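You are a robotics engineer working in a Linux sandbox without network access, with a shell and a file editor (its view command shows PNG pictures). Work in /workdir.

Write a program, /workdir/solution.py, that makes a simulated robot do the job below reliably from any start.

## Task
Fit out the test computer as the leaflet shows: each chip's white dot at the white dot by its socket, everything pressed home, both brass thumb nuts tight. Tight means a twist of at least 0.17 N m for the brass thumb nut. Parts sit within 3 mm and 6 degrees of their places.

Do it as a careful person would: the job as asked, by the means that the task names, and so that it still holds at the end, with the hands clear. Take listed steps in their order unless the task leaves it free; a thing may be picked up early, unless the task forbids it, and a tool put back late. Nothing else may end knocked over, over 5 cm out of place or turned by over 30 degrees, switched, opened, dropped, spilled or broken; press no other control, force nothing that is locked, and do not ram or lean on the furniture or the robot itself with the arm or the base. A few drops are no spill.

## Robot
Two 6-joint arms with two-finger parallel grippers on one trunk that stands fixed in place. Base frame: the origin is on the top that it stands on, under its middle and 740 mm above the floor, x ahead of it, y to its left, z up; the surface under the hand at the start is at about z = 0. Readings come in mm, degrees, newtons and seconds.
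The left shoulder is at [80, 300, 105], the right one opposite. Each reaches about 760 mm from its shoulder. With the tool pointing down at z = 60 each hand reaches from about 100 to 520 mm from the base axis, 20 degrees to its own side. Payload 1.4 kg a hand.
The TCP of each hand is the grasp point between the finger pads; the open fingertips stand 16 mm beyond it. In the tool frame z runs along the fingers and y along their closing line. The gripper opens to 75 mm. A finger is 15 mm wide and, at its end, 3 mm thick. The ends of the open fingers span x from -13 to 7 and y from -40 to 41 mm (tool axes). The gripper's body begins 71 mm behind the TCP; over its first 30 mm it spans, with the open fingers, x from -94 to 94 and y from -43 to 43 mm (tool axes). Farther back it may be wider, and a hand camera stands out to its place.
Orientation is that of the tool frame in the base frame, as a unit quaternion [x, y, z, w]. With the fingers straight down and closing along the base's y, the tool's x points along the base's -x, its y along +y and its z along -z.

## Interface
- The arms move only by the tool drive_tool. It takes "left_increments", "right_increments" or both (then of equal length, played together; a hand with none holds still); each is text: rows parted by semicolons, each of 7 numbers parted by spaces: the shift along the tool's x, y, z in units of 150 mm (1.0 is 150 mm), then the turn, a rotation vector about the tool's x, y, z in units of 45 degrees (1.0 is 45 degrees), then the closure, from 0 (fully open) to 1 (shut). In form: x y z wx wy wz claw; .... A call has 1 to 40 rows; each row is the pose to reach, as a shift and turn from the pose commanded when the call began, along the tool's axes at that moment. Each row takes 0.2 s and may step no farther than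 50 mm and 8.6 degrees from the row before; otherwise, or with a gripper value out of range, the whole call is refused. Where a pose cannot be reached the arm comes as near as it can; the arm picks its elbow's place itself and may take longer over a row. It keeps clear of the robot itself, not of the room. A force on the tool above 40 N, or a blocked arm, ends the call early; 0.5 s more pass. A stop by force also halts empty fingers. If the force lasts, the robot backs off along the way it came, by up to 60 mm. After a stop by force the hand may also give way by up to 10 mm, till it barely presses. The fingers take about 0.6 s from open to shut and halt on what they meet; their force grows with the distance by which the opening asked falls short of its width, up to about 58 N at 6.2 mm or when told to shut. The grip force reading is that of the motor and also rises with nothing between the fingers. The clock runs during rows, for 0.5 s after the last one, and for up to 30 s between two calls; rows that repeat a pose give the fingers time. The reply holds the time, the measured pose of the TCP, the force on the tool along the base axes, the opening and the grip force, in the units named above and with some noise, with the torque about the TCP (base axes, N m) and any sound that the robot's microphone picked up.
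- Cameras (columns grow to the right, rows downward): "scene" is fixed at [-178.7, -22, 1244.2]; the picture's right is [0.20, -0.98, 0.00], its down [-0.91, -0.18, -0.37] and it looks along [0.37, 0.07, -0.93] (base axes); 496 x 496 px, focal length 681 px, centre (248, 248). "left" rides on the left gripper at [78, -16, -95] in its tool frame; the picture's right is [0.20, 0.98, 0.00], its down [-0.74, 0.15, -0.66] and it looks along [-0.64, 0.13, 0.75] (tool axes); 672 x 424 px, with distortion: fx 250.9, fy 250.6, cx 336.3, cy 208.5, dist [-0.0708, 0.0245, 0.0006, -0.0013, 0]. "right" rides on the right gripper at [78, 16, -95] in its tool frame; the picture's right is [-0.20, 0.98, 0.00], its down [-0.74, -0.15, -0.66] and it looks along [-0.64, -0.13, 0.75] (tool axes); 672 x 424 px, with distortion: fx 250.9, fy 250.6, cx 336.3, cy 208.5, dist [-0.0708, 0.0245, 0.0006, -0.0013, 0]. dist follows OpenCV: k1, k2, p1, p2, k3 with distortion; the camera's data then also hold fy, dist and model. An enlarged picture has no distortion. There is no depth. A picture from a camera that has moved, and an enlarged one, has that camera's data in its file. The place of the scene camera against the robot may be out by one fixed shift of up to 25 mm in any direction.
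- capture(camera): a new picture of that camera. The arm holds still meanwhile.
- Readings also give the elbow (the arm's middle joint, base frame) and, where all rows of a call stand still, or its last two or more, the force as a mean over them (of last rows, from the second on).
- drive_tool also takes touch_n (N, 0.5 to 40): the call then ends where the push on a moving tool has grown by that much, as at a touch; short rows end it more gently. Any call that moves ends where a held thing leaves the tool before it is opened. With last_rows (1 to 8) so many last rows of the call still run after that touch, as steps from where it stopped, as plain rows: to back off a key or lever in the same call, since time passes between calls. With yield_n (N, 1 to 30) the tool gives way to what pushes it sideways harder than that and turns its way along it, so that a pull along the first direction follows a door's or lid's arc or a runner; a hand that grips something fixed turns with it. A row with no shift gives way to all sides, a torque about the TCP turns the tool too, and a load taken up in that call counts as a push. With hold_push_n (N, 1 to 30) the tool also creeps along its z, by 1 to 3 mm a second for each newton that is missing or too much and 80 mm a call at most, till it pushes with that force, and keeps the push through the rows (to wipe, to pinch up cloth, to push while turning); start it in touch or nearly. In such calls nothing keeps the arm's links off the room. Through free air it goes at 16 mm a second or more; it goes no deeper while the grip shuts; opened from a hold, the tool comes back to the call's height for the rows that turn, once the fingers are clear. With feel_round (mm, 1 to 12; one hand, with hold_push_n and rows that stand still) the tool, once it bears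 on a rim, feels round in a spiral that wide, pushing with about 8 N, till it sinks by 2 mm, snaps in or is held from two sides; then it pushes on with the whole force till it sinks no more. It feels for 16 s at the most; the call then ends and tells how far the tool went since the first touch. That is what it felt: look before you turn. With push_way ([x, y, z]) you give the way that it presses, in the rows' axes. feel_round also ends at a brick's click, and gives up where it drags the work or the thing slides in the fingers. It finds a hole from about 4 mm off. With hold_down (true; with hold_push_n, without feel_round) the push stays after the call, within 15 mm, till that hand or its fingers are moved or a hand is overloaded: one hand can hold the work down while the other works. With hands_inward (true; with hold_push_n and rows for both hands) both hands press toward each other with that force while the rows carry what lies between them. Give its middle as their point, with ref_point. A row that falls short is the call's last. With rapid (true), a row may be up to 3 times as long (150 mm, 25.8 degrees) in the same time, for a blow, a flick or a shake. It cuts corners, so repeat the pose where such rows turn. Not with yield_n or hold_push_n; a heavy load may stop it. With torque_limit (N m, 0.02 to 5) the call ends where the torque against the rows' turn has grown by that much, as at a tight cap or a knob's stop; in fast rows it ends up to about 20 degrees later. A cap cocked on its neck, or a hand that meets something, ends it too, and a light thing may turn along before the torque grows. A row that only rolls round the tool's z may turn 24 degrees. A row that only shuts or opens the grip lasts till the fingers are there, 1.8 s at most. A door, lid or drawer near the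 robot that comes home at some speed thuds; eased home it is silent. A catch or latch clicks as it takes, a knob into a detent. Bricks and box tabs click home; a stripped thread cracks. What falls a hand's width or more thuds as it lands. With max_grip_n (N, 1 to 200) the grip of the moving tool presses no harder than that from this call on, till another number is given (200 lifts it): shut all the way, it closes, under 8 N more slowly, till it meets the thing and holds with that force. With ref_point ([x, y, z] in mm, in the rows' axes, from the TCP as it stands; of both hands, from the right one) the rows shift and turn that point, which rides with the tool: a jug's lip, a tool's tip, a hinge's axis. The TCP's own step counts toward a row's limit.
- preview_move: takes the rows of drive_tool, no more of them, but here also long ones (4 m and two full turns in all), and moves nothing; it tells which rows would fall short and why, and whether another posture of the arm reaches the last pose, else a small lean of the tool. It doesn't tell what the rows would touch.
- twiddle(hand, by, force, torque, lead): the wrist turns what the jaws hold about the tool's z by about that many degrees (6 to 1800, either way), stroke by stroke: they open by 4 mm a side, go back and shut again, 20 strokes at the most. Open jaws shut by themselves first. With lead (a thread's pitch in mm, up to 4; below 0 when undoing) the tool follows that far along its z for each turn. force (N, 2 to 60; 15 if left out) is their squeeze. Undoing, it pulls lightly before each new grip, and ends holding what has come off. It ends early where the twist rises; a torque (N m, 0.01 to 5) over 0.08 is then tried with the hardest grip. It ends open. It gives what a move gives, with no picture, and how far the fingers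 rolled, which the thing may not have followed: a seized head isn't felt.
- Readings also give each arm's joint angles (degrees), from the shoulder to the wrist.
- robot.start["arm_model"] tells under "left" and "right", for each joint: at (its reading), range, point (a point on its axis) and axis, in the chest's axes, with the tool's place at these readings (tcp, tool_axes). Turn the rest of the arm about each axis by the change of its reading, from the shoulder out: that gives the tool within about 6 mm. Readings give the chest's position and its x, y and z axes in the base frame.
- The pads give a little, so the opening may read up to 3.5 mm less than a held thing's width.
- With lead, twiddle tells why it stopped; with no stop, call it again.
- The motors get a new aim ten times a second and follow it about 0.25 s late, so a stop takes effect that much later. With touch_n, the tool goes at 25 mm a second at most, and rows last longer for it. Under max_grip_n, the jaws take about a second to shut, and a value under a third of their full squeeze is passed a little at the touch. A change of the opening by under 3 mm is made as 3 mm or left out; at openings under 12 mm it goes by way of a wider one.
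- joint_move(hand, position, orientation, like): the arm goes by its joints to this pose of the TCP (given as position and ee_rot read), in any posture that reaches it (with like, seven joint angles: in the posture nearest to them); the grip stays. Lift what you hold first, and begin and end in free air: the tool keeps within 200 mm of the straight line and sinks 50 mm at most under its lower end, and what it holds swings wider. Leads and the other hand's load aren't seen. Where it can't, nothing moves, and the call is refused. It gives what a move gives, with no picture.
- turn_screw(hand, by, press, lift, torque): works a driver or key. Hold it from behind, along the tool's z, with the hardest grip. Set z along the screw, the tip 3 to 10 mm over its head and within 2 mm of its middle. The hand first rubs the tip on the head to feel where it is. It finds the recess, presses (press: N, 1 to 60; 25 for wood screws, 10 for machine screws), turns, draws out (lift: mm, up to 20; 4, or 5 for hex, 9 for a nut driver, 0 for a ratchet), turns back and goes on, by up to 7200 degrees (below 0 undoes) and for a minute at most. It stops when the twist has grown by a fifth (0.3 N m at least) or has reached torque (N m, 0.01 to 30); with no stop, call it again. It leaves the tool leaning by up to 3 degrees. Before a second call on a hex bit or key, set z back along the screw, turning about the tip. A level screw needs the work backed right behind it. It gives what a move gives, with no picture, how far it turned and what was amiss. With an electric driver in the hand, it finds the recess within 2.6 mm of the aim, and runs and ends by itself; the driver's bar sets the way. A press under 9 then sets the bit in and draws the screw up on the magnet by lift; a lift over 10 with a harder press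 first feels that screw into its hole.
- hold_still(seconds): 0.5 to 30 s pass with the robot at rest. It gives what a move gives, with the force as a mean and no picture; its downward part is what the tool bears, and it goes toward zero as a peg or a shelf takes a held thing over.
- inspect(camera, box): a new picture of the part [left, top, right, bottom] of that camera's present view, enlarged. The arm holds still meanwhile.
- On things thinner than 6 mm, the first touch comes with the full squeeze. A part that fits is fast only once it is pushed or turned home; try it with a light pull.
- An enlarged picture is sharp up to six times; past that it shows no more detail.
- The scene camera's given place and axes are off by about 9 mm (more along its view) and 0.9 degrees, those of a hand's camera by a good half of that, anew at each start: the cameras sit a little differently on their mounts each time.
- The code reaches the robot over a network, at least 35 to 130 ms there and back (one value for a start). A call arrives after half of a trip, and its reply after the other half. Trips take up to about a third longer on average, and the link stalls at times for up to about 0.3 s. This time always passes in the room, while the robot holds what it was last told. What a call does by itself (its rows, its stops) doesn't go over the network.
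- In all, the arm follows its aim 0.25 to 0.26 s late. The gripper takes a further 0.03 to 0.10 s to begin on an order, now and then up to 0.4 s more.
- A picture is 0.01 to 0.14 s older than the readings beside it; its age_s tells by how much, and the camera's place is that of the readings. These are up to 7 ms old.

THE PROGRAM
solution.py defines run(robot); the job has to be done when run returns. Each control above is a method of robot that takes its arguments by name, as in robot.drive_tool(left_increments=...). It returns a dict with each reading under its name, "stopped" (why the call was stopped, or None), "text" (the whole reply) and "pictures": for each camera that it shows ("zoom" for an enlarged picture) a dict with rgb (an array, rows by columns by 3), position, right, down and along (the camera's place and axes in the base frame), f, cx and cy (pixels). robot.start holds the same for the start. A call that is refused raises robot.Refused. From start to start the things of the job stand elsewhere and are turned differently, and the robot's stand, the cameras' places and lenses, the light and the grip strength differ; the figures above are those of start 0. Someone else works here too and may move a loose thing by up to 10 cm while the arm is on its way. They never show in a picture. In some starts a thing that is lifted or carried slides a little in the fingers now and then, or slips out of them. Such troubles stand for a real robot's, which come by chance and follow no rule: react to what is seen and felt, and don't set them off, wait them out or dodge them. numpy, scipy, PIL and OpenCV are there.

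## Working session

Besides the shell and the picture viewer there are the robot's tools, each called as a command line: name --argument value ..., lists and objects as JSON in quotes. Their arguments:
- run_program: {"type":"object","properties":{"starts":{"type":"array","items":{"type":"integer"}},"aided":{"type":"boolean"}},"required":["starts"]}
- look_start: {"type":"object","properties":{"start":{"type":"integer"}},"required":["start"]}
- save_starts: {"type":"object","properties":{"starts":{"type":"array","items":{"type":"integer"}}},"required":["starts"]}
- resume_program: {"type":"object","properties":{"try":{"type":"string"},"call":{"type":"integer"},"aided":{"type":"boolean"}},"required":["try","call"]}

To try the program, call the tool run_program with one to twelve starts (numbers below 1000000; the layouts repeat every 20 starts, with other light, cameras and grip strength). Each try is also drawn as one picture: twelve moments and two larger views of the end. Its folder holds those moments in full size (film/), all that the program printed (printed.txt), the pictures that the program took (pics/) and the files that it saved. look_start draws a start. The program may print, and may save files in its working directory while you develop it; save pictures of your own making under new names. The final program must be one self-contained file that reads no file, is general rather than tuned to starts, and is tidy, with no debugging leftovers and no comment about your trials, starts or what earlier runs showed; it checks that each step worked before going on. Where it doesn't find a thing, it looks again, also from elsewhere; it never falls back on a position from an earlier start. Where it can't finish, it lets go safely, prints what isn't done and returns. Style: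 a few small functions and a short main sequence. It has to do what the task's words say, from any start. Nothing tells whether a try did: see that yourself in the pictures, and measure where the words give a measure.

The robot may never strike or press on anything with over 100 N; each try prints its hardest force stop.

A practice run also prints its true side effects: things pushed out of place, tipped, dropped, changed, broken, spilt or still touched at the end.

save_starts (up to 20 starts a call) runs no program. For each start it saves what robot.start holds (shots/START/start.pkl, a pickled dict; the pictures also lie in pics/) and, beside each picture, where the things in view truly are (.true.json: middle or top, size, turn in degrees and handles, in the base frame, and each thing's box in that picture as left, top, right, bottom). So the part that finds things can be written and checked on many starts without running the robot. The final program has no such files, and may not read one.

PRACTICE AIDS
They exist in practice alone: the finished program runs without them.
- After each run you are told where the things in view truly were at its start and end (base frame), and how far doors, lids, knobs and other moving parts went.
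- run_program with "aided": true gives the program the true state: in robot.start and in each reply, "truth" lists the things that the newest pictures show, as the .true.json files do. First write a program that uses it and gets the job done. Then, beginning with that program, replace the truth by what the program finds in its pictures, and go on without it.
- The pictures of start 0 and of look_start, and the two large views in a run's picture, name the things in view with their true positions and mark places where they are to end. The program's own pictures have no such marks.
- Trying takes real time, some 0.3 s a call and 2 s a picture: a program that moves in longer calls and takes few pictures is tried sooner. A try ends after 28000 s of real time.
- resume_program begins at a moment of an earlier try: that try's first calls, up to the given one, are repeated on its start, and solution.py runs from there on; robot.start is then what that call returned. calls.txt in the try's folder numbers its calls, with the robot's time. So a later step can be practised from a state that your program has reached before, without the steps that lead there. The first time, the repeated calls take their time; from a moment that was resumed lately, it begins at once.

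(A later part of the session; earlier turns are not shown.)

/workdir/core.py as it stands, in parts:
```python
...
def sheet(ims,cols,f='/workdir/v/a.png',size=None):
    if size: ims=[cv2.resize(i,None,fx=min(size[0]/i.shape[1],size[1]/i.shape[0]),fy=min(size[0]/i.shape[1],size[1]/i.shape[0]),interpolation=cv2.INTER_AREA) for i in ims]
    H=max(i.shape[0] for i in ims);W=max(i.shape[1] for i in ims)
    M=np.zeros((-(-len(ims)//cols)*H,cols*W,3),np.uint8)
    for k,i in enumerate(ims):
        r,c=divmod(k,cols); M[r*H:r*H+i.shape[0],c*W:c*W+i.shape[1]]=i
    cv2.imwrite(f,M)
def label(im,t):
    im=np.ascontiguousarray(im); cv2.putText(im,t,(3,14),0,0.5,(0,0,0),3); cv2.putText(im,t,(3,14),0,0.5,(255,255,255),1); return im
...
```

View /workdir/runs/073_start93/film.png

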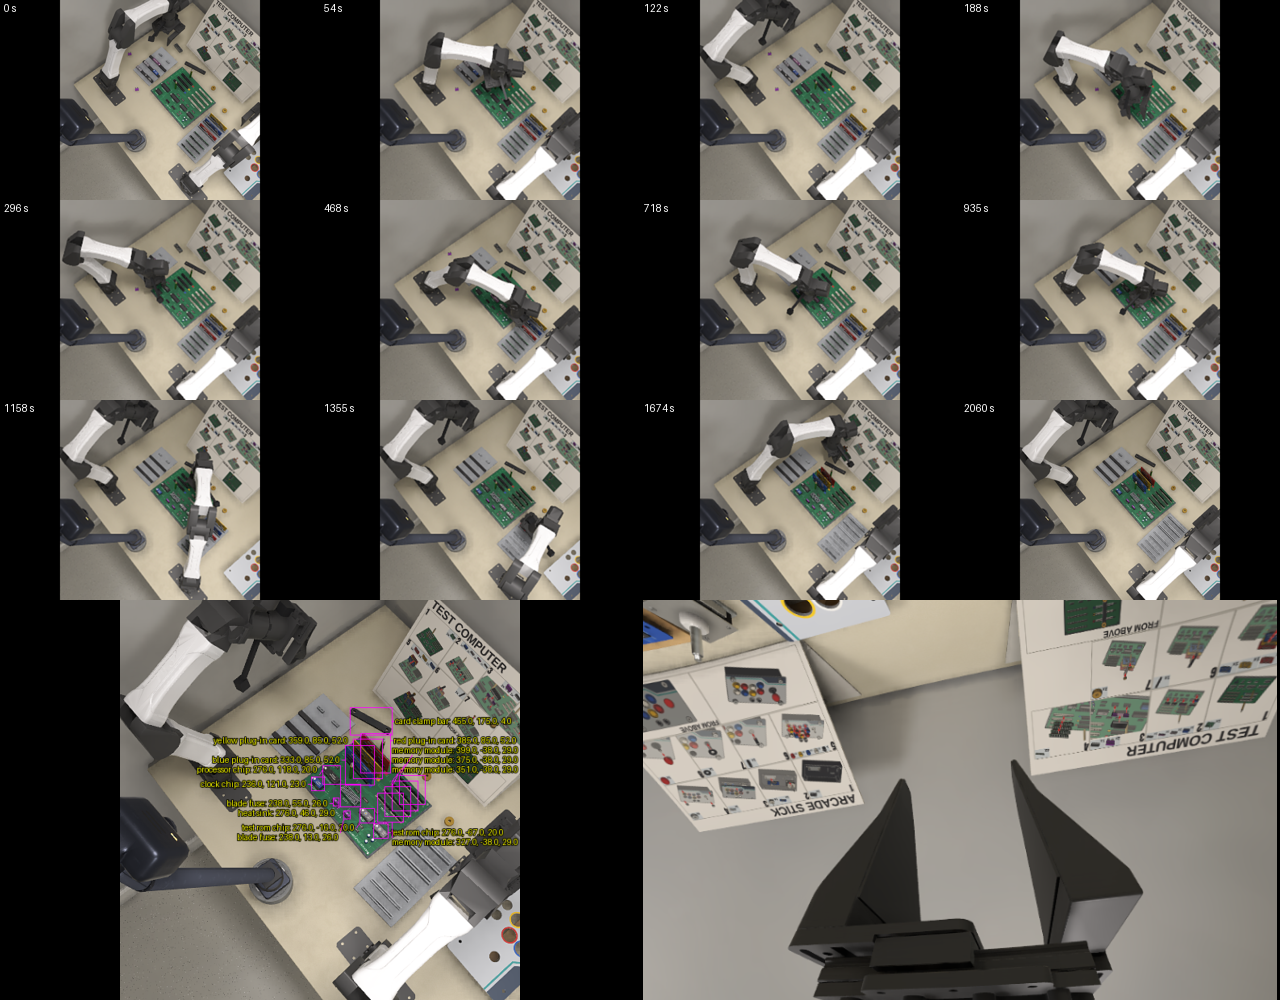

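```bash
cd /workdir && cat res.sh && cat src/h_handle.py
```

```text
#!/bin/bash
# res.sh RUN CALL [LAST_STEP]
sed "s/^RESUME=None/RESUME=('$1',$2)/; s/\[done:\]/[done:${3:-}]/" old/sol_full.py > solution.py


# ---------------------------------------------------------------- picking and carrying

MOST_SWING = 60


def grip_at(x, y, bite, turn, tilt):
    """The tool's pose with its pads over this point and the lowest corner of the fingertips at this height."""
    tool = flat(0, 0, 0, turn) @ pose(turn=(0, 180 + tilt, 0))
    pad, tips = carry(tool, (1 - 4.5 * np.clip(tilt / 25, -1, 1), 0, 16)), carry(tool, [(7, 0, 16), (-5, 0, 16)])
    return flat(x - pad[0], y - pad[1], bite - tips[:, 2].min()) @ tool


@functools.cache
def grips(kind, by_ends):
    """Tool poses, in the part's frame, that take it from above by its sides or by its ends; and a cost for each."""
    tools, costs = [], []
    spots = [kind.middle] if by_ends else [(offset, kind.middle[1]) for offset in kind.offsets]
    tilts, bites = (0, -10, 10, -15, 15, -20, 20, 24, 27, -30, 30, -38, -46), (kind.bite, (kind.bite + kind.height) / 2)
    for turn, tilt, (x, y), bite in itertools.product((0, 180), tilts, spots, bites[:1] if kind is LYING_FUSE else bites):
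        tools.append(grip_at(x, y, bite, turn + 90 * by_ends, tilt))
        costs.append(abs(tilt) / (5 if kind is LYING_FUSE else 10) + abs(x - spots[0][0]) / 8 + 6 * (bite > kind.bite))
    return np.array(tools), np.array(costs)


def lean(in_fuse):
    """The angle from a fuse's axis to the tool's, about their closing line."""
    return np.degrees(np.arctan2(in_fuse[..., 0, 2], -in_fuse[..., 2, 2]))


def swung(in_fuse, angle):
    """The tool's pose in a fuse's frame once the fuse has been swung between the pads by this angle."""
    return FUSE_HEAD @ pose(turn=(0, angle, 0)) @ inv(FUSE_HEAD) @ in_fuse


def swingable(in_fuse):
    """Whether a grip has the head of a fuse well between the pads, so that it can be swung about it."""
    x, _, z = (inv(in_fuse) @ FUSE_HEAD)[:, :3, 3].T
    return (abs(x - 1) < 2.6) & (z < 14.8) & (abs(lean(in_fuse)) < 92)


def hurdle(arm, tools, relief, opening):
    """For each row of tool poses: a cost for nearing things or the arm's limits; infinite where one of them can't be taken,
    or the first one can't be come at from above."""
    joints = arm.inverse(tools)
    slack = arm.slack(joints).min(1)
    cost = np.where(slack > 2, 8 / np.maximum(slack, 2) + np.maximum(60 - joints[:, :, 2].min(1), 0) / 10, np.inf)
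    for column in joints.transpose(1, 0, 2):
        rows = np.flatnonzero(np.isfinite(cost))
        if len(rows):
            depth = intrusion(arm, column[rows], relief, opening)
            cost[rows] += np.where(depth > 3, np.inf, 2 * depth) + np.maximum(6 - elbow_room(arm, column[rows], opening) / 3, 0) ** 2
    rows = np.flatnonzero(np.isfinite(cost))
    if len(rows):
        cost[rows[intrusion(arm, above(arm, joints[rows, 0], 65), relief, opening, wide=True) > 2]] = np.inf
    return cost


@dataclass
class Move:
    """A part's pose, as turned to suit the grip, and the pose to which that arm can carry it; the tool's pose on each."""
    cost: float
    arm: Arm
    part: Part
    width: float
    start: np.ndarray
    grip: np.ndarray
    goal: np.ndarray
    hold: np.ndarray
    direct: bool = False


def descent(arm, tools):
    return np.stack([lifted(arm, tools, height) for height in (0, 12, 24)], -3)


def takings(arm, relief, part, skew):
    """Tool poses that take a part with the pads at this skew to its sides, its width between them, and the cost of each
    with the part either way round. The pads turn it till its sides or its ends lie against them."""
    by_ends, middle = skew > 45, flat(*part.kind.middle)
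    takes = middle @ flat(0, 0, 0, skew - 90 * by_ends) @ inv(middle) @ grips(part.kind, by_ends)[0]
    width = abs(flat(0, 0, 0, skew)[:2, 1]) @ (part.kind.length, part.kind.width)
    costs = np.array([hurdle(arm, descent(arm, part.pose @ flat(0, 0, 0, turn) @ takes), relief, width + 10) for turn in part.kind.turns])
    return takes, width, costs + (3 * by_ends + abs(skew - 90 * by_ends) / 5 if width < OPENING - 15 else np.inf)


def wipe(cell, arm, relief, in_fuse, angle):
    """Where a held fuse can be swung by this angle, or by as much of it as will go at once: the cost,
    the pose of the fuse against a post, its way from there, and the tool's pose on it."""
    angle = np.clip(angle, -MOST_SWING, MOST_SWING)
    side, reach, hold = np.sign(angle), FUSE_HEAD[2, 3] * abs(np.sin(np.radians(angle))), swung(in_fuse, angle)
    way = np.array([flat(side * away, 0, height) for away, height in ((reach + 8, -12), (reach + 4, -21), (0, 0), (12, 10))])
    walls = np.array([cell.board.pose @ flat(*post, 56, yaw) @ flat(side * 6.9, 0) for post in POSTS for yaw in range(30, 360, 60)])
    costs = hurdle(arm, walls[:, None] @ way @ hold, relief, FUSE.width)
    return costs.min(), walls[costs.argmin()], way, hold


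def awkward(cell, part):
    """A cost for taking a part where that has failed before, or a fuse that lies aslant."""
    return 8 * sum(norm(miss - part.pose[:3, 3]) < 12 for miss in cell.misses) + 15 * (part.kind is LYING_FUSE and part.pose[2, 2] < 0.98)


def plan(cell, arm, relief, part, goal, kind=None, skew=0):
    """The best way for this arm to carry a part to a goal: a seat for that kind, else a place on the table."""
    (takes, width, taking), (puts, costs) = takings(arm, relief, part, skew), grips(part.kind, skew > 45)
    way = [flat(0, 0, height) for height in ((0, kind.depth + 3, kind.depth + 14) if kind else (0, 12, 24))]
    way += [flat(0, 0, kind.depth, -turn) for turn in (50, 100) if kind is NUT]
    way += [pose(turn=(0, tilt, 0)) for tilt in (-5, 5) if kind is FUSE and not skew]
    if kind is FUSE and part.kind is LYING_FUSE:
        rows, tilts = np.transpose(list(itertools.product(np.flatnonzero(swingable(inv(LIE) @ takes)), range(-30, 31, 10))))
        takes, taking, swings = takes[rows], taking[:, rows], lean(inv(LIE) @ takes[rows]) - tilts
        puts = np.array([swung(inv(LIE) @ take, swing) for take, swing in zip(takes, swings)])
        costs = np.where(abs(swings) < 110, costs[rows] + abs(swings) / 40 + abs(tilts) / 8, np.inf)
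    goals = [goal @ flat(0, 0, 0, turn) for turn in (kind or part.kind).turns]
    putting = np.array([hurdle(arm, end @ np.array(way) @ puts[:, None], relief, width + 6) for end in goals])
    total = costs + taking.min(0) + 2 * putting.min(0) + awkward(cell, part) + 3 * cell.setbacks * cell.chance.random(len(costs))
    for row in np.argsort(total)[:np.isfinite(total).sum()] if kind is FUSE and part.kind is LYING_FUSE else ():
        if row == total.argmin():
            total[row] += wipe(cell, arm, relief, inv(LIE) @ takes[row], swings[row])[0] / 4
    best = total.argmin()
    start = part.pose @ flat(0, 0, 0, part.kind.turns[taking[:, best].argmin()])
    return Move(total[best], arm, part, width, start, takes[best], goals[putting[:, best].argmin()], puts[best], kind is not None)


def cheapest(moves):
    return min(moves, key=lambda move: move.cost)


def free_places(cell, *arms):
    """Places on the table with room round them, those that suit these arms best first."""
    points = carry(cell.board.pose, AREA)
    points = points[(cell.relief().intrusion(points[:, None], 3) < MARGINS[3] + 1) & (points[:, 0] > 100)]
    stretch = np.max([abs(abs(points[:, 0] + 1j * points[:, 1] - arm.foot) - 340) for arm in arms], 0)
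    return points[np.argsort(stretch)]


def resting_on(tool, point):
    """The tool's pose, shifted so that its shut fingertips rest on this point."""
    tips = carry(tool, list(itertools.product((7, -5), (-2.6, 2.6), (16,))))
    return pose(point - tips[tips[:, 2] < tips[:, 2].min() + 1].mean(0)) @ tool


def drags(cell, relief, part):
    """Moves that draw a loose part into the open under the shut fingertips, in a way that does not tip it."""
    kind, body, moves = part.kind, carry(part.pose, part.kind.skin), []
    top = carry(part.pose, (*kind.middle, kind.height - 0.5))
    tilts = np.array(list(itertools.product(range(0, 360, 15), (-20, 0, 20), (-38, -20, 0, 15, 30))))
    tools = np.array([resting_on(flat(0, 0, 0, yaw) @ pose(turn=(bank, 0, 0)) @ pose(turn=(0, 180 + tilt, 0)), top) for yaw, bank, tilt in tilts])
    starts = [hurdle(arm, descent(arm, tools), relief, 0) + abs(tilts[:, 1:]).sum(1) / 15 for arm in cell.arms]
    for bearing, length in itertools.product(range(0, 360, 20), (35, 70)):
        shift = flat(0, 0, 0, bearing)[:3, 0] * length
        rubs = relief.intrusion(body + np.linspace(0, shift, 15)[:, None] + (0, 0, 1), 0)
        if rubs.max() > rubs[0] or any(2.2 * kind.height * abs(shift @ part.pose[:3, :2]) / length > (kind.length, kind.width)):
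            continue
        goal = flat(*(part.pose[:2, 3] + shift[:2]), 0, heading(part.pose[:, 0]))
        after = min(takings(arm, relief, Part(kind, goal), 0)[2].min() for arm in cell.arms) + relief.intrusion(carry(goal, kind.skin), 2) / 4
        for arm, start in zip(cell.arms, starts):
            rows = np.argsort(start)[:30]
            costs = start[rows] + hurdle(arm, np.array([pose(shift * k / 3) for k in (1, 2, 3)]) @ tools[rows, None], relief, 0) / 2
            grip = inv(part.pose) @ tools[rows[costs.argmin()]]
            moves.append(Move(3 + costs.min() + min(after, 16) / 2, arm, part, 0, part.pose, grip, pose(shift) @ part.pose, grip))
    return moves


def relays(cell, relief, part, kind, seat):
    """Moves that take a part to a place on the table from which it can get to its seat."""
    lifts = [(takings(arm, relief, part, skew)[2].min(), skew, arm)
             for arm in cell.arms for skew in ((0,) if kind is NUT else (0, -15, 15, -28, 28, -38, 38, 90, 75, 105, 60, 120))]
    lifts.sort(key=lambda lift: lift[0])
    moves = drags(cell, relief, part) if part.holder is None and lifts[0][0] + awkward(cell, part) > 8 else []
    for cost, skew, first in lifts[:4]:
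        for second in cell.arms if np.isfinite(cost) else []:
            for place in free_places(cell, first, second)[:6]:
                options = [plan(cell, first, relief, part, flat(*place, yaw), None, skew) for yaw in range(0, 360 // len(part.kind.turns), 30)]
                for there in options:
                    if np.isfinite(there.cost):
                        there.cost += plan(cell, second, relief, Part(part.kind, there.goal), seat, kind).cost
                if np.isfinite(cheapest(options).cost):
                    return moves + options
    return moves


def choose(cell, kind, seat):
    """The move that brings a part of this kind to its seat, or else nearer to it."""
    parts = [part for part in cell.parts if fitted_as(part) is kind and not part.home]
    reliefs = {part: cell.relief(part) for part in [part for part in parts if within(part, Thing(kind.shape, seat), 2).any()] or parts}
    moves = [plan(cell, arm, relief, part, seat, kind, 90 * (part.kind is FUSE)) for arm in cell.arms for part, relief in reliefs.items()]
    if moves and cheapest(moves).cost > 14 and kind not in (MEMORY, *CARDS):
        moves += [move for part, relief in reliefs.items() for move in relays(cell, relief, part, kind, seat)]
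    if not moves:
        raise Trouble(f"no {kind.name} is in sight")
    if cheapest(moves).cost == np.inf:
        raise Lost(parts[cell.setbacks % len(parts)])
    return cheapest(moves)


def sight(cell, arm, anchor, points, doubt=(2, 2, 2, 0.6, 0.6, 0.6), least=0.45, needed=True):
    """Looks at these points and learns from the anchor, a thing that stands still, where the tool truly is.
    Where the look is not needed, the anchor is only taken for lost if it ought to show well and does not."""
    if arm.held:
        arm.held.pose = arm.tool @ arm.held.in_hand
        points = [*points, *corners_of(arm.held, 4)]
    picture = arm.look(points)
    body = [anchor] + [part for part in cell.parts if part.home and anchor is cell.board]
    others = arm.hand(picture) + cell.things(*body)
    found = fit(picture, body, others, doubt, flat(*np.mean(points, 0)), 8, 0.65 if anchor is cell.board else 0.85)
    if found.score > least:
        arm.drift, picture.pose = inv(found.motion) @ arm.drift, inv(found.motion) @ picture.pose
    elif needed or (found.score < 0.2 and len(visible_edges(picture, body, others).points) > 80):
        raise Lost(anchor)
    return picture


def support(cell, part):
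    """The holder or the board that a part rests in, else the part itself."""
    return part.holder or (cell.board if within(part, cell.board, 0).all() else part)


def see_part(cell, arm, part, first=False):
    """Looks at a part that is to be picked up, for the first time from nearby, or again with the fingers round it."""
    anchor, doubt = support(cell, part), 5 if first else 1
    if anchor is part:
        height = 0.6 if part.kind is LYING_FUSE and part.pose[2, 3] < 1 else 2
        return sight(cell, arm, part, corners_of(part, 2.5 * doubt), (doubt, doubt, height, 0.6, 0.6, doubt), 0.4, first)
    picture = sight(cell, arm, anchor, corners_of(part, 15 + 15 * doubt), (doubt, doubt, 2, 0.6, 0.6, doubt / 2), 0.45, first)
    if anchor.shape is RACK:
        part.pose = flat(*part.pose[:3, 3], heading(part.pose[:, 0]))    # held upright, it does not bind in its slot
        return
    play = PLAY[TRAY][1:] if anchor.shape is TRAY else (doubt / 2, 0.3, 1, 1, 2)
    found = fit(picture, [part], arm.hand(picture) + cell.things(part), (doubt, *play), tries=6)
    if found.score > 0.58:
        part.pose = found.motion @ part.pose
    elif first:
        raise Lost(part)


def between_pads(kind, in_hand):
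    """The pose in the hand once the pads have centred and squared the part."""
    axis, squared, centre = in_hand[:3, abs(in_hand[1, :2]).argmax()], np.eye(4), (*kind.middle, kind.bite)
    squared[:3, :3] = Rotation.align_vectors([(0, np.sign(axis[1]), 0)], [axis])[0].as_matrix() @ in_hand[:3, :3]
    squared[:3, 3] = carry(in_hand, centre) * (1, 0, 1) - carry(squared, centre)
    return squared


def see_held(cell, arm, picture):
    """The pose of the held part by this picture, allowing for a slide in the fingers."""
    part = arm.held
    part.pose = arm.tool @ part.in_hand
    others, pads = arm.hand(picture) + cell.things(part), arm.tool @ flat(0, 0, 12)
    if part.kind in (FUSE, MEMORY, *CARDS):
        firm = fit(picture, [part], others, (0.5, 0.3, 0.3, 0.2, 0.3, 0.3), pads, 4, 0.85)
        slid = fit(picture, [part], others, (0.3, 0.4, 4, 2.5, 0.2, 0.3), flat(*pads[:3, 3], heading(pads[:, 1])), 10, 0.9)
    else:
        firm = fit(picture, [part], others, (0.3, 0.7, 0.3, 1, 0.3, 1), pads, 4)
        slid = fit(picture, [part], others, (2, 0.7, 2.5, 1, 5, 1), pads, 10, 0.9)
    if slid.score > firm.score + 0.15 and slid.count > 0.7 * firm.count:
        log("SLID", firm.score, slid.score)
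        part.in_hand, firm = between_pads(part.kind, inv(arm.tool) @ slid.motion @ part.pose), slid
    part.pose = firm.motion @ part.pose


def show_held(cell, arm, doubt=5):
    """Holds the part up to the other hand's camera, face on, to see with both cameras how it sits between the fingers."""
    part, viewer, mirror = arm.held, cell.other(arm), (np.sign(arm.foot.imag), 1, 1, 1, 1, 1)
    cell.travel(arm, SHOWING * mirror + cell.chance.uniform(-3, 3, 6))
    own = arm.look(corners_of(Thing(part.shape, arm.tool @ part.in_hand), 12))
    part.pose, fingers, pads = arm.tool @ part.in_hand, arm.fingers(arm.tool), arm.tool @ flat(0, 0, 12)
    picture = viewer.glance(WATCHING * mirror, np.r_[corners_of(part, 12), carry(arm.tool, [(-60, 0, -55), (20, 0, -55)])])
    others = [Thing(PALM_SHAPE, arm.tool)] + viewer.hand(picture) + cell.things(part)
    picture.pose = inv(fit(picture, [part] + fingers, others, (3, 3, 3, 0.7, 0.7, 0.7), pads, 10, 0.6).motion) @ picture.pose
    hand = fit(picture, fingers, [part] + others, (2, 0.1, 2, 0.1, 1, 0.1), pads, 10, 0.9)
    picture.pose = inv(hand.motion) @ picture.pose
    held = fit_views([(view, fingers + others) for view in (picture, own)], [part], (3, 0.2, 3, 0.2, doubt, 0.3), pads, 2 * doubt, 0.85)
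    log("SHOWN", held.score, hand.score, gap(inv(pads) @ part.pose, inv(pads) @ held.motion @ part.pose))
    log_views([(view, fingers + others) for view in (picture, own)], part, held)
    if min(held.score, hand.score) > 0.4:
        part.in_hand = between_pads(part.kind, inv(arm.tool) @ held.motion @ part.pose)


def approach(cell, move, opening):
    """Brings the hand by sight to just above its grip on the part. Tells the way up from there."""
    arm, part, grip = move.arm, move.part, move.grip
    part.pose = move.start
    cell.take_up(arm)
    arm.grip(opening)
    cell.travel(arm, above(arm, arm.inverse(part.pose @ grip), 60))
    see_part(cell, arm, part, first=True)
    arm.drift = cell.shift(support(cell, part), inv(arm.drift)) @ arm.drift
    way = descent(arm, part.pose @ grip)
    rise = (way[1] - way[0])[:3, 3] / 12
    arm.settle(way[1], tries=1)
    see_part(cell, arm, part)
    arm.settle(pose(5 * rise) @ part.pose @ grip, within=0.8)
    return rise


def drag(cell, move):
    arm, shift = move.arm, (move.goal - move.start)[:3, 3]
    rise = approach(cell, move, 0)
    tools = [pose(shift * share) @ move.part.pose @ move.grip for share in np.linspace(0, 1, 15)]
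    arm.slide(-6 * rise, 2)
    arm.follow(tools, 4)
    log("dragged", gap(tools[-1], arm.tool), arm.force, truth(move.part.kind.name.split()[-1]))
    back_off(arm, 40)
    look_for(cell, move.part, move.goal[:3, 3])


def stays(cell, arm, holder):
    """Whether a holder has stayed on the table as a part was lifted out of it."""
    picture, arm.held.pose = arm.look(corners_of(holder)), arm.tool @ arm.held.in_hand
    found = fit(picture, [holder], arm.hand(picture) + cell.things(holder), (2, 2, 2, 0.6, 0.6, 1), tries=4)
    return found.score > (0.35 if holder is cell.board else 0.5) and (found.motion @ holder.pose)[2, 3] < 8


def touch_down(cell, arm, part, grip, rise):
    """Lets the fingertips down onto the table, which tells their height, till they stand at their grip on the part."""
    for _ in range(3):
        arm.slide(-11 * rise, 2)
        height = arm.tip_height(arm.tool)
        if abs(height) > 4:
            raise Trouble(f"the fingers do not get round the {part.kind.name}")
        arm.drift = raised(arm.drift, -height)
        sight(cell, arm, part, corners_of(part, 4), (1.5, 1.5, 0.15, 0.3, 0.3, 1), 0.3, needed=False)
        log("touched", height, gap(np.eye(4), inv(arm.tool) @ part.pose @ grip), arm.force)
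        if abs((inv(arm.tool) @ part.pose @ grip)[0, 3]) < (1.3 if part.kind is LYING_FUSE else 2.5):
            return
        arm.slide(11 * rise)
        arm.settle(pose(5 * rise) @ part.pose @ grip, within=0.8)
    raise Trouble(f"the fingers can't be set beside the {part.kind.name}")


def pick(cell, move):
    arm, part, grip = move.arm, move.part, move.grip
    way, relief = descent(arm, move.start @ grip)[None], cell.relief(part)
    cell.misses.append(move.start[:3, 3])
    rise = approach(cell, move, move.width + next((play - 4 for play in (32, 24) if hurdle(arm, way, relief, move.width + play)[0] < 2), 10))
    if arm.tip_height(part.pose @ grip) < 1 and part.pose[2, 2] > 0.995:
        touch_down(cell, arm, part, grip, rise)
    else:
        arm.slide(-5.5 * rise, 2)
        see_part(cell, arm, part)
    if norm(gap(arm.tool, part.pose @ grip)[:3]) > 6:
        raise Trouble(f"the fingers do not get round the {part.kind.name}")
    arm.grip(0, 50)
    log("gripped", gap(between_pads(part.kind, inv(arm.tool) @ part.pose), inv(grip)), arm.width)
    if not 0.15 * move.width < arm.width < move.width + 3:
        raise Lost(part)
    cell.misses.pop()
    lift(cell, arm, part, rise)


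def lift(cell, arm, part, rise):
    """Lifts the gripped part. Where its holder comes along, both are put back."""
    arm.held, arm.held_width, holder = part, arm.width, part.holder
    part.arm, part.in_hand, part.holder, part.placed = arm, between_pads(part.kind, inv(arm.tool) @ part.pose), None, False
    arm.slide(26 * rise)
    if holder and not stays(cell, arm, holder):
        arm.slide(-28 * rise, 2)
        if holder is cell.board:
            arm.press(part.kind.push, part.in_hand[:3, 3])
        let_go(arm)
        part.holder, part.placed = holder, holder is cell.board
        raise Lost(holder)
    part.place = None


def let_go(arm):
    part, arm.held = arm.held, None
    part.pose = arm.tool @ part.in_hand
    arm.grip(arm.width + 12)


def put_down(cell, arm, place):
    part = arm.held
    cell.travel(arm, arm.inverse(raised(place, 14) @ inv(part.in_hand)))
    arm.settle(raised(place, 7) @ inv(part.in_hand), tries=1)
    arm.slide((0, 0, -12), 2)
    let_go(arm)
    part.pose = place
    back_off(arm, 40)
```

```bash
cd /workdir && cat src/j_main.py; cat old/sol_full.py; cat core.py
```

```text
# ---------------------------------------------------------------- the job

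def set_up(cell):
    score, cell.board.pose = find_board(cell.scene, [], (300, 100), 450, (10, 10, 0.3, 0.1, 0.1, 4))
    if score < 0.2:
        cell.scene = Picture(cell.robot.capture(camera="scene")["pictures"]["scene"])
        score, cell.board.pose = find_board(cell.scene, [], (300, 100), 450, (10, 10, 0.3, 0.1, 0.1, 4))
    if cell.board.pose is None:
        raise Trouble("the board is not in sight")
    for arm in cell.arms:
        cell.calibrate(arm)
    cell.take_up(cell.arms[0])
    survey(cell, lambda: not missing(cell), cell.board.pose[:3, 3])


def fetch(cell, kind, place):
    """Gets a part of this kind into the hand that can seat it, and gives it its place, as turned to suit the grip."""
    for _ in range(5):
        move = choose(cell, kind, cell.board.pose @ place)
        log("MOVE", kind.name, move.arm.side, move.direct, "grip" if move.width else "DRAG", move.cost, gap(np.eye(4), move.start), (move.goal - move.start)[:2, 3], "tilt", turn_of(flat(0, 0, 0, 90 - heading(move.grip[:, 1])) @ move.grip @ pose(turn=(0, 180, 0)))[1], move.grip[:3, 3])
        turned = inv(cell.board.pose) @ move.goal
        (pick if move.width else drag)(cell, move)
        if move.direct:
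            if move.part.kind is LYING_FUSE:
                stand_up(cell, move.arm, cell.board.pose @ turned, lean(move.hold))
            move.part.place = turned
            return
        if move.width:
            put_down(cell, move.arm, move.goal)
    raise Trouble(f"the {kind.name} can't be brought to its seat")


def bound_for(part, place):
    return part.place is not None and norm(gap(part.place, place)[:3]) < 1


def put_in(cell, kind, place):
    """Gets a part of this kind into its seat and lets it go. One that is in the hand for this seat is used."""
    if cell.active.held and not bound_for(cell.active.held, place):
        set_aside(cell, cell.active)
    if not cell.active.held:
        fetch(cell, kind, place)
    arm, part = cell.active, cell.active.held
    (start_nut if kind is NUT else insert)(cell, arm, cell.board.pose @ part.place)
    let_go(arm)
    part.holder, part.placed = cell.board, True
    arm.slide((0, 0, 25))
    return part


def go_back(cell, place):
    """Takes the hand back to a part that has been let go at this place, if there is one."""
    for part in cell.parts:
        if part.placed and bound_for(part, place):
            seat = cell.board.pose @ part.place
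            cell.take_up(part.arm)
            cell.travel(part.arm, part.arm.inverse(raised(seat, 30) @ inv(part.in_hand)))
            see_board(cell, part.arm, seat)
            return part


def needs_regrip(cell, place):
    """Whether there is little room at this place for a hand that holds a fuse by its sides, and none stands ready to be taken by its faces."""
    holds = np.array([grip_at(0, 0, FUSE.bite, turn, tilt) for turn in FUSE.turns for tilt in range(-30, 31, 5)])
    ways = np.array([raised(cell.board.pose @ place, height) for height in (0, 9, 20)]) @ holds[:, None]
    room = max((hurdle(arm, ways, cell.relief(), FUSE.width + 6) < 4).sum() for arm in cell.arms)
    log("room", room)
    return room < 5 and not any(part.kind is FUSE for part in cell.parts)


def fit_part(cell, kind, place):
    part = go_back(cell, place) or put_in(cell, kind, place)
    seat = cell.board.pose @ part.place
    (screw_on if kind is NUT else press_home)(cell, part, seat)
    part.home, arm = True, cell.active
    if norm(gap(seat, arm.drift @ seat)[:2]) > 5:
        arm.drift = cell.shift(cell.board, inv(arm.drift)) @ arm.drift
    return part


def set_aside(cell, arm):
    """Puts the held part down on the table. One that can't stand there is forgotten."""
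    part, relief = arm.held, cell.relief()
    tipped = [pose(turn=(0, tip, 0)) for tip in ((-90, 90, -45, 45, 0) if part.kind is FUSE else (0,))]
    places = np.array([flat(*place, yaw) @ raised(tip, -carry(tip, part.kind.skin)[:, 2].min())
                       for place in free_places(cell, arm)[:20] for yaw in range(0, 360, 30) for tip in tipped])
    costs = hurdle(arm, np.array([raised(places, height) for height in (0, 14)]).swapaxes(0, 1) @ inv(part.in_hand), relief, arm.width + 12)
    put_down(cell, arm, places[costs.argmin()])
    if part.kind in (FUSE, MEMORY, *CARDS):
        cell.parts.remove(part)


def find_board_again(cell, arm):
    for _ in range(6):
        cell.look_elsewhere(arm, cell.board.pose[:3, 3], (0, 0, 1), (300, 380))
        picture = arm.look(corners_of(cell.board, 120))
        score, place = find_board(picture, arm.hand(picture), cell.board.pose[:2, 3], 220, (4, 4, 2, 0.6, 0.6, 4))
        if score > 0.45:
            cell.shift(cell.board, place @ inv(cell.board.pose))
            return
    raise Trouble("the board is not in sight")


def recover(cell, trouble):
    """Backs off, frees the hand unless it is worth another try, and looks for whatever is no longer where it was."""
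    arm, gone = cell.active, getattr(trouble, "thing", None)
    around = arm.tool[:3, 3]
    if not arm.held:
        arm.grip(max(arm.width, 12) + 10)
    back_off(arm, 25)
    if gone is cell.board:
        return find_board_again(cell, arm)
    if arm.held and arm.held.kind in (MEMORY, *CARDS):
        return
    if arm.held:
        set_aside(cell, arm)
    look_for(cell, gone, around)


def do_step(cell, kind, place):
    trouble = None
    for cell.setbacks in range(7):
        try:
            if trouble:
                recover(cell, trouble)
            if place is FUSE_PLACES[0] and needs_regrip(cell, place):
                fit_part(cell, kind, FUSE_PLACES[1]).home = False
            return fit_part(cell, kind, place)
        except cell.troubles as caught:
            log("TROUBLE", repr(caught)[:80])
            trouble = caught
    raise Trouble(f"the {kind.name} can't be fitted ({trouble})")


def stand_back(cell):
    arm = cell.active
    with contextlib.suppress(*cell.troubles):
        if arm.held:
            set_aside(cell, arm)
    with contextlib.suppress(*cell.troubles):
        arm.grip(max(arm.width, 30))
        cell.park(arm)


def run(robot):
    cell, left = Cell(robot), list(SEATS)
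    try:
        set_up(cell)
        while left:
            do_step(cell, *left[0])
            left.pop(0)
        print("Done: every part is home and both thumb nuts are tight.")
    except cell.troubles as trouble:
        print(f"Stopped: {trouble}. Not fitted: {', '.join(kind.name for kind, _ in left)}.")
    if cell.board.pose is not None:
        stand_back(cell)
import sys; sys.path.insert(0,'/workdir')
from dev import *
RESUME=None
def body(robot):
    if RESUME: cell=resume(robot,*RESUME)
    else: cell=Cell(robot); set_up(cell); checkpoint()
    done=sum(p.home for p in cell.parts)
    try:
        for k,(kind,place) in list(enumerate(SEATS))[done:]:
            log('STEP',k,kind.name); do_step(cell,kind,place); checkpoint(); done=k+1
    except Trouble as e: print('stopped',e); log('STOPPED',e)
    finally: print('steps done',done)
    stand_back(cell)
def run(robot): harness(robot,body)
import glob,os,sys
exec(compile(''.join(open(f).read() for f in sorted(glob.glob('/workdir/src/[a-z]_*.py'))),'/workdir/all.py','exec'))
import pickle,json,time
np.set_printoptions(precision=2,suppress=True,linewidth=200)
def loadpic(f):
    p=json.load(open(f[:-4]+'.json')); p['rgb']=cv2.imread(f)[...,::-1].copy(); return mkpic(p)
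def mkpic(p):
    p=dict(p)
    if 'dist' in p:
        K=np.array([[p['f'],0,p['cx']-.5],[0,p['fy'],p['cy']-.5],[0,0,1]]);K2=K.copy();K2[1,1]=p['f']
        p['rgb']=cv2.undistort(p['rgb'],K,np.array(p['dist']),None,K2)
    return Picture(p)
def overlay(pic,things,others=[],s=1,crop=False,im=None):
    if im is None: im=cv2.resize(pic.rgb[...,::-1],None,fx=s,fy=s,interpolation=cv2.INTER_CUBIC)
    e=visible_edges(pic,things,others,1500)
    if len(e.points):
        px,n,off,st=edge_evidence(pic,e,e.points,e.tangents,1)
        for (u,v),g in zip(px,st.max(1)):
            u,v=int((u+.5)*s),int((v+.5)*s); im[v:v+1+(s>1),u:u+1+(s>1)]=(0,255,255) if g>0.2 else (0,0,255)
        if crop:
            a=np.maximum((px.min(0)-25)*s,0).astype(int);b=((px.max(0)+25)*s).astype(int); im=im[a[1]:b[1],a[0]:b[0]]
    return im
def sheet(ims,cols,f='/workdir/v/a.png',size=None):
    if size: ims=[cv2.resize(i,None,fx=min(size[0]/i.shape[1],size[1]/i.shape[0]),fy=min(size[0]/i.shape[1],size[1]/i.shape[0]),interpolation=cv2.INTER_AREA) for i in ims]
    H=max(i.shape[0] for i in ims);W=max(i.shape[1] for i in ims)
    M=np.zeros((-(-len(ims)//cols)*H,cols*W,3),np.uint8)
    for k,i in enumerate(ims):
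        r,c=divmod(k,cols); M[r*H:r*H+i.shape[0],c*W:c*W+i.shape[1]]=i
    cv2.imwrite(f,M)
def label(im,t):
    im=np.ascontiguousarray(im); cv2.putText(im,t,(3,14),0,0.5,(0,0,0),3); cv2.putText(im,t,(3,14),0,0.5,(255,255,255),1); return im
def out(*a): print(*a,file=open('log.txt','a'))
```

```bash
cd /workdir && ls runs/073_start93/pics | grep png | sort -n | tail -32 | tr '\n' ' '; python -c "
from dev import *
import glob
fs=sorted(glob.glob('runs/073_start93/pics/*.png'),key=lambda f:int(f.split('/')[-1].split('_')[0]))
fs=fs[-20:]
sheet([label(cv2.imread(f),f.split('/')[-1]) for f in fs],5,size=(380,300))
"
```

```text
1053_zoom.png 1054_zoom.png 1055_zoom.png 1057_zoom.png 1058_zoom.png 1059_zoom.png 1061_zoom.png 1062_zoom.png 1063_zoom.png 1066_zoom.png 1068_zoom.png 1079_zoom.png 1080_zoom.png 1082_zoom.png 1083_zoom.png 1084_zoom.png 1086_zoom.png 1087_zoom.png 1088_zoom.png 1091_zoom.png 1093_zoom.png 1103_zoom.png 1104_zoom.png 1106_zoom.png 1107_zoom.png 1108_zoom.png 1110_zoom.png 1111_zoom.png 1112_zoom.png 1115_zoom.png 1117_zoom.png 1124_zoom.png 
```

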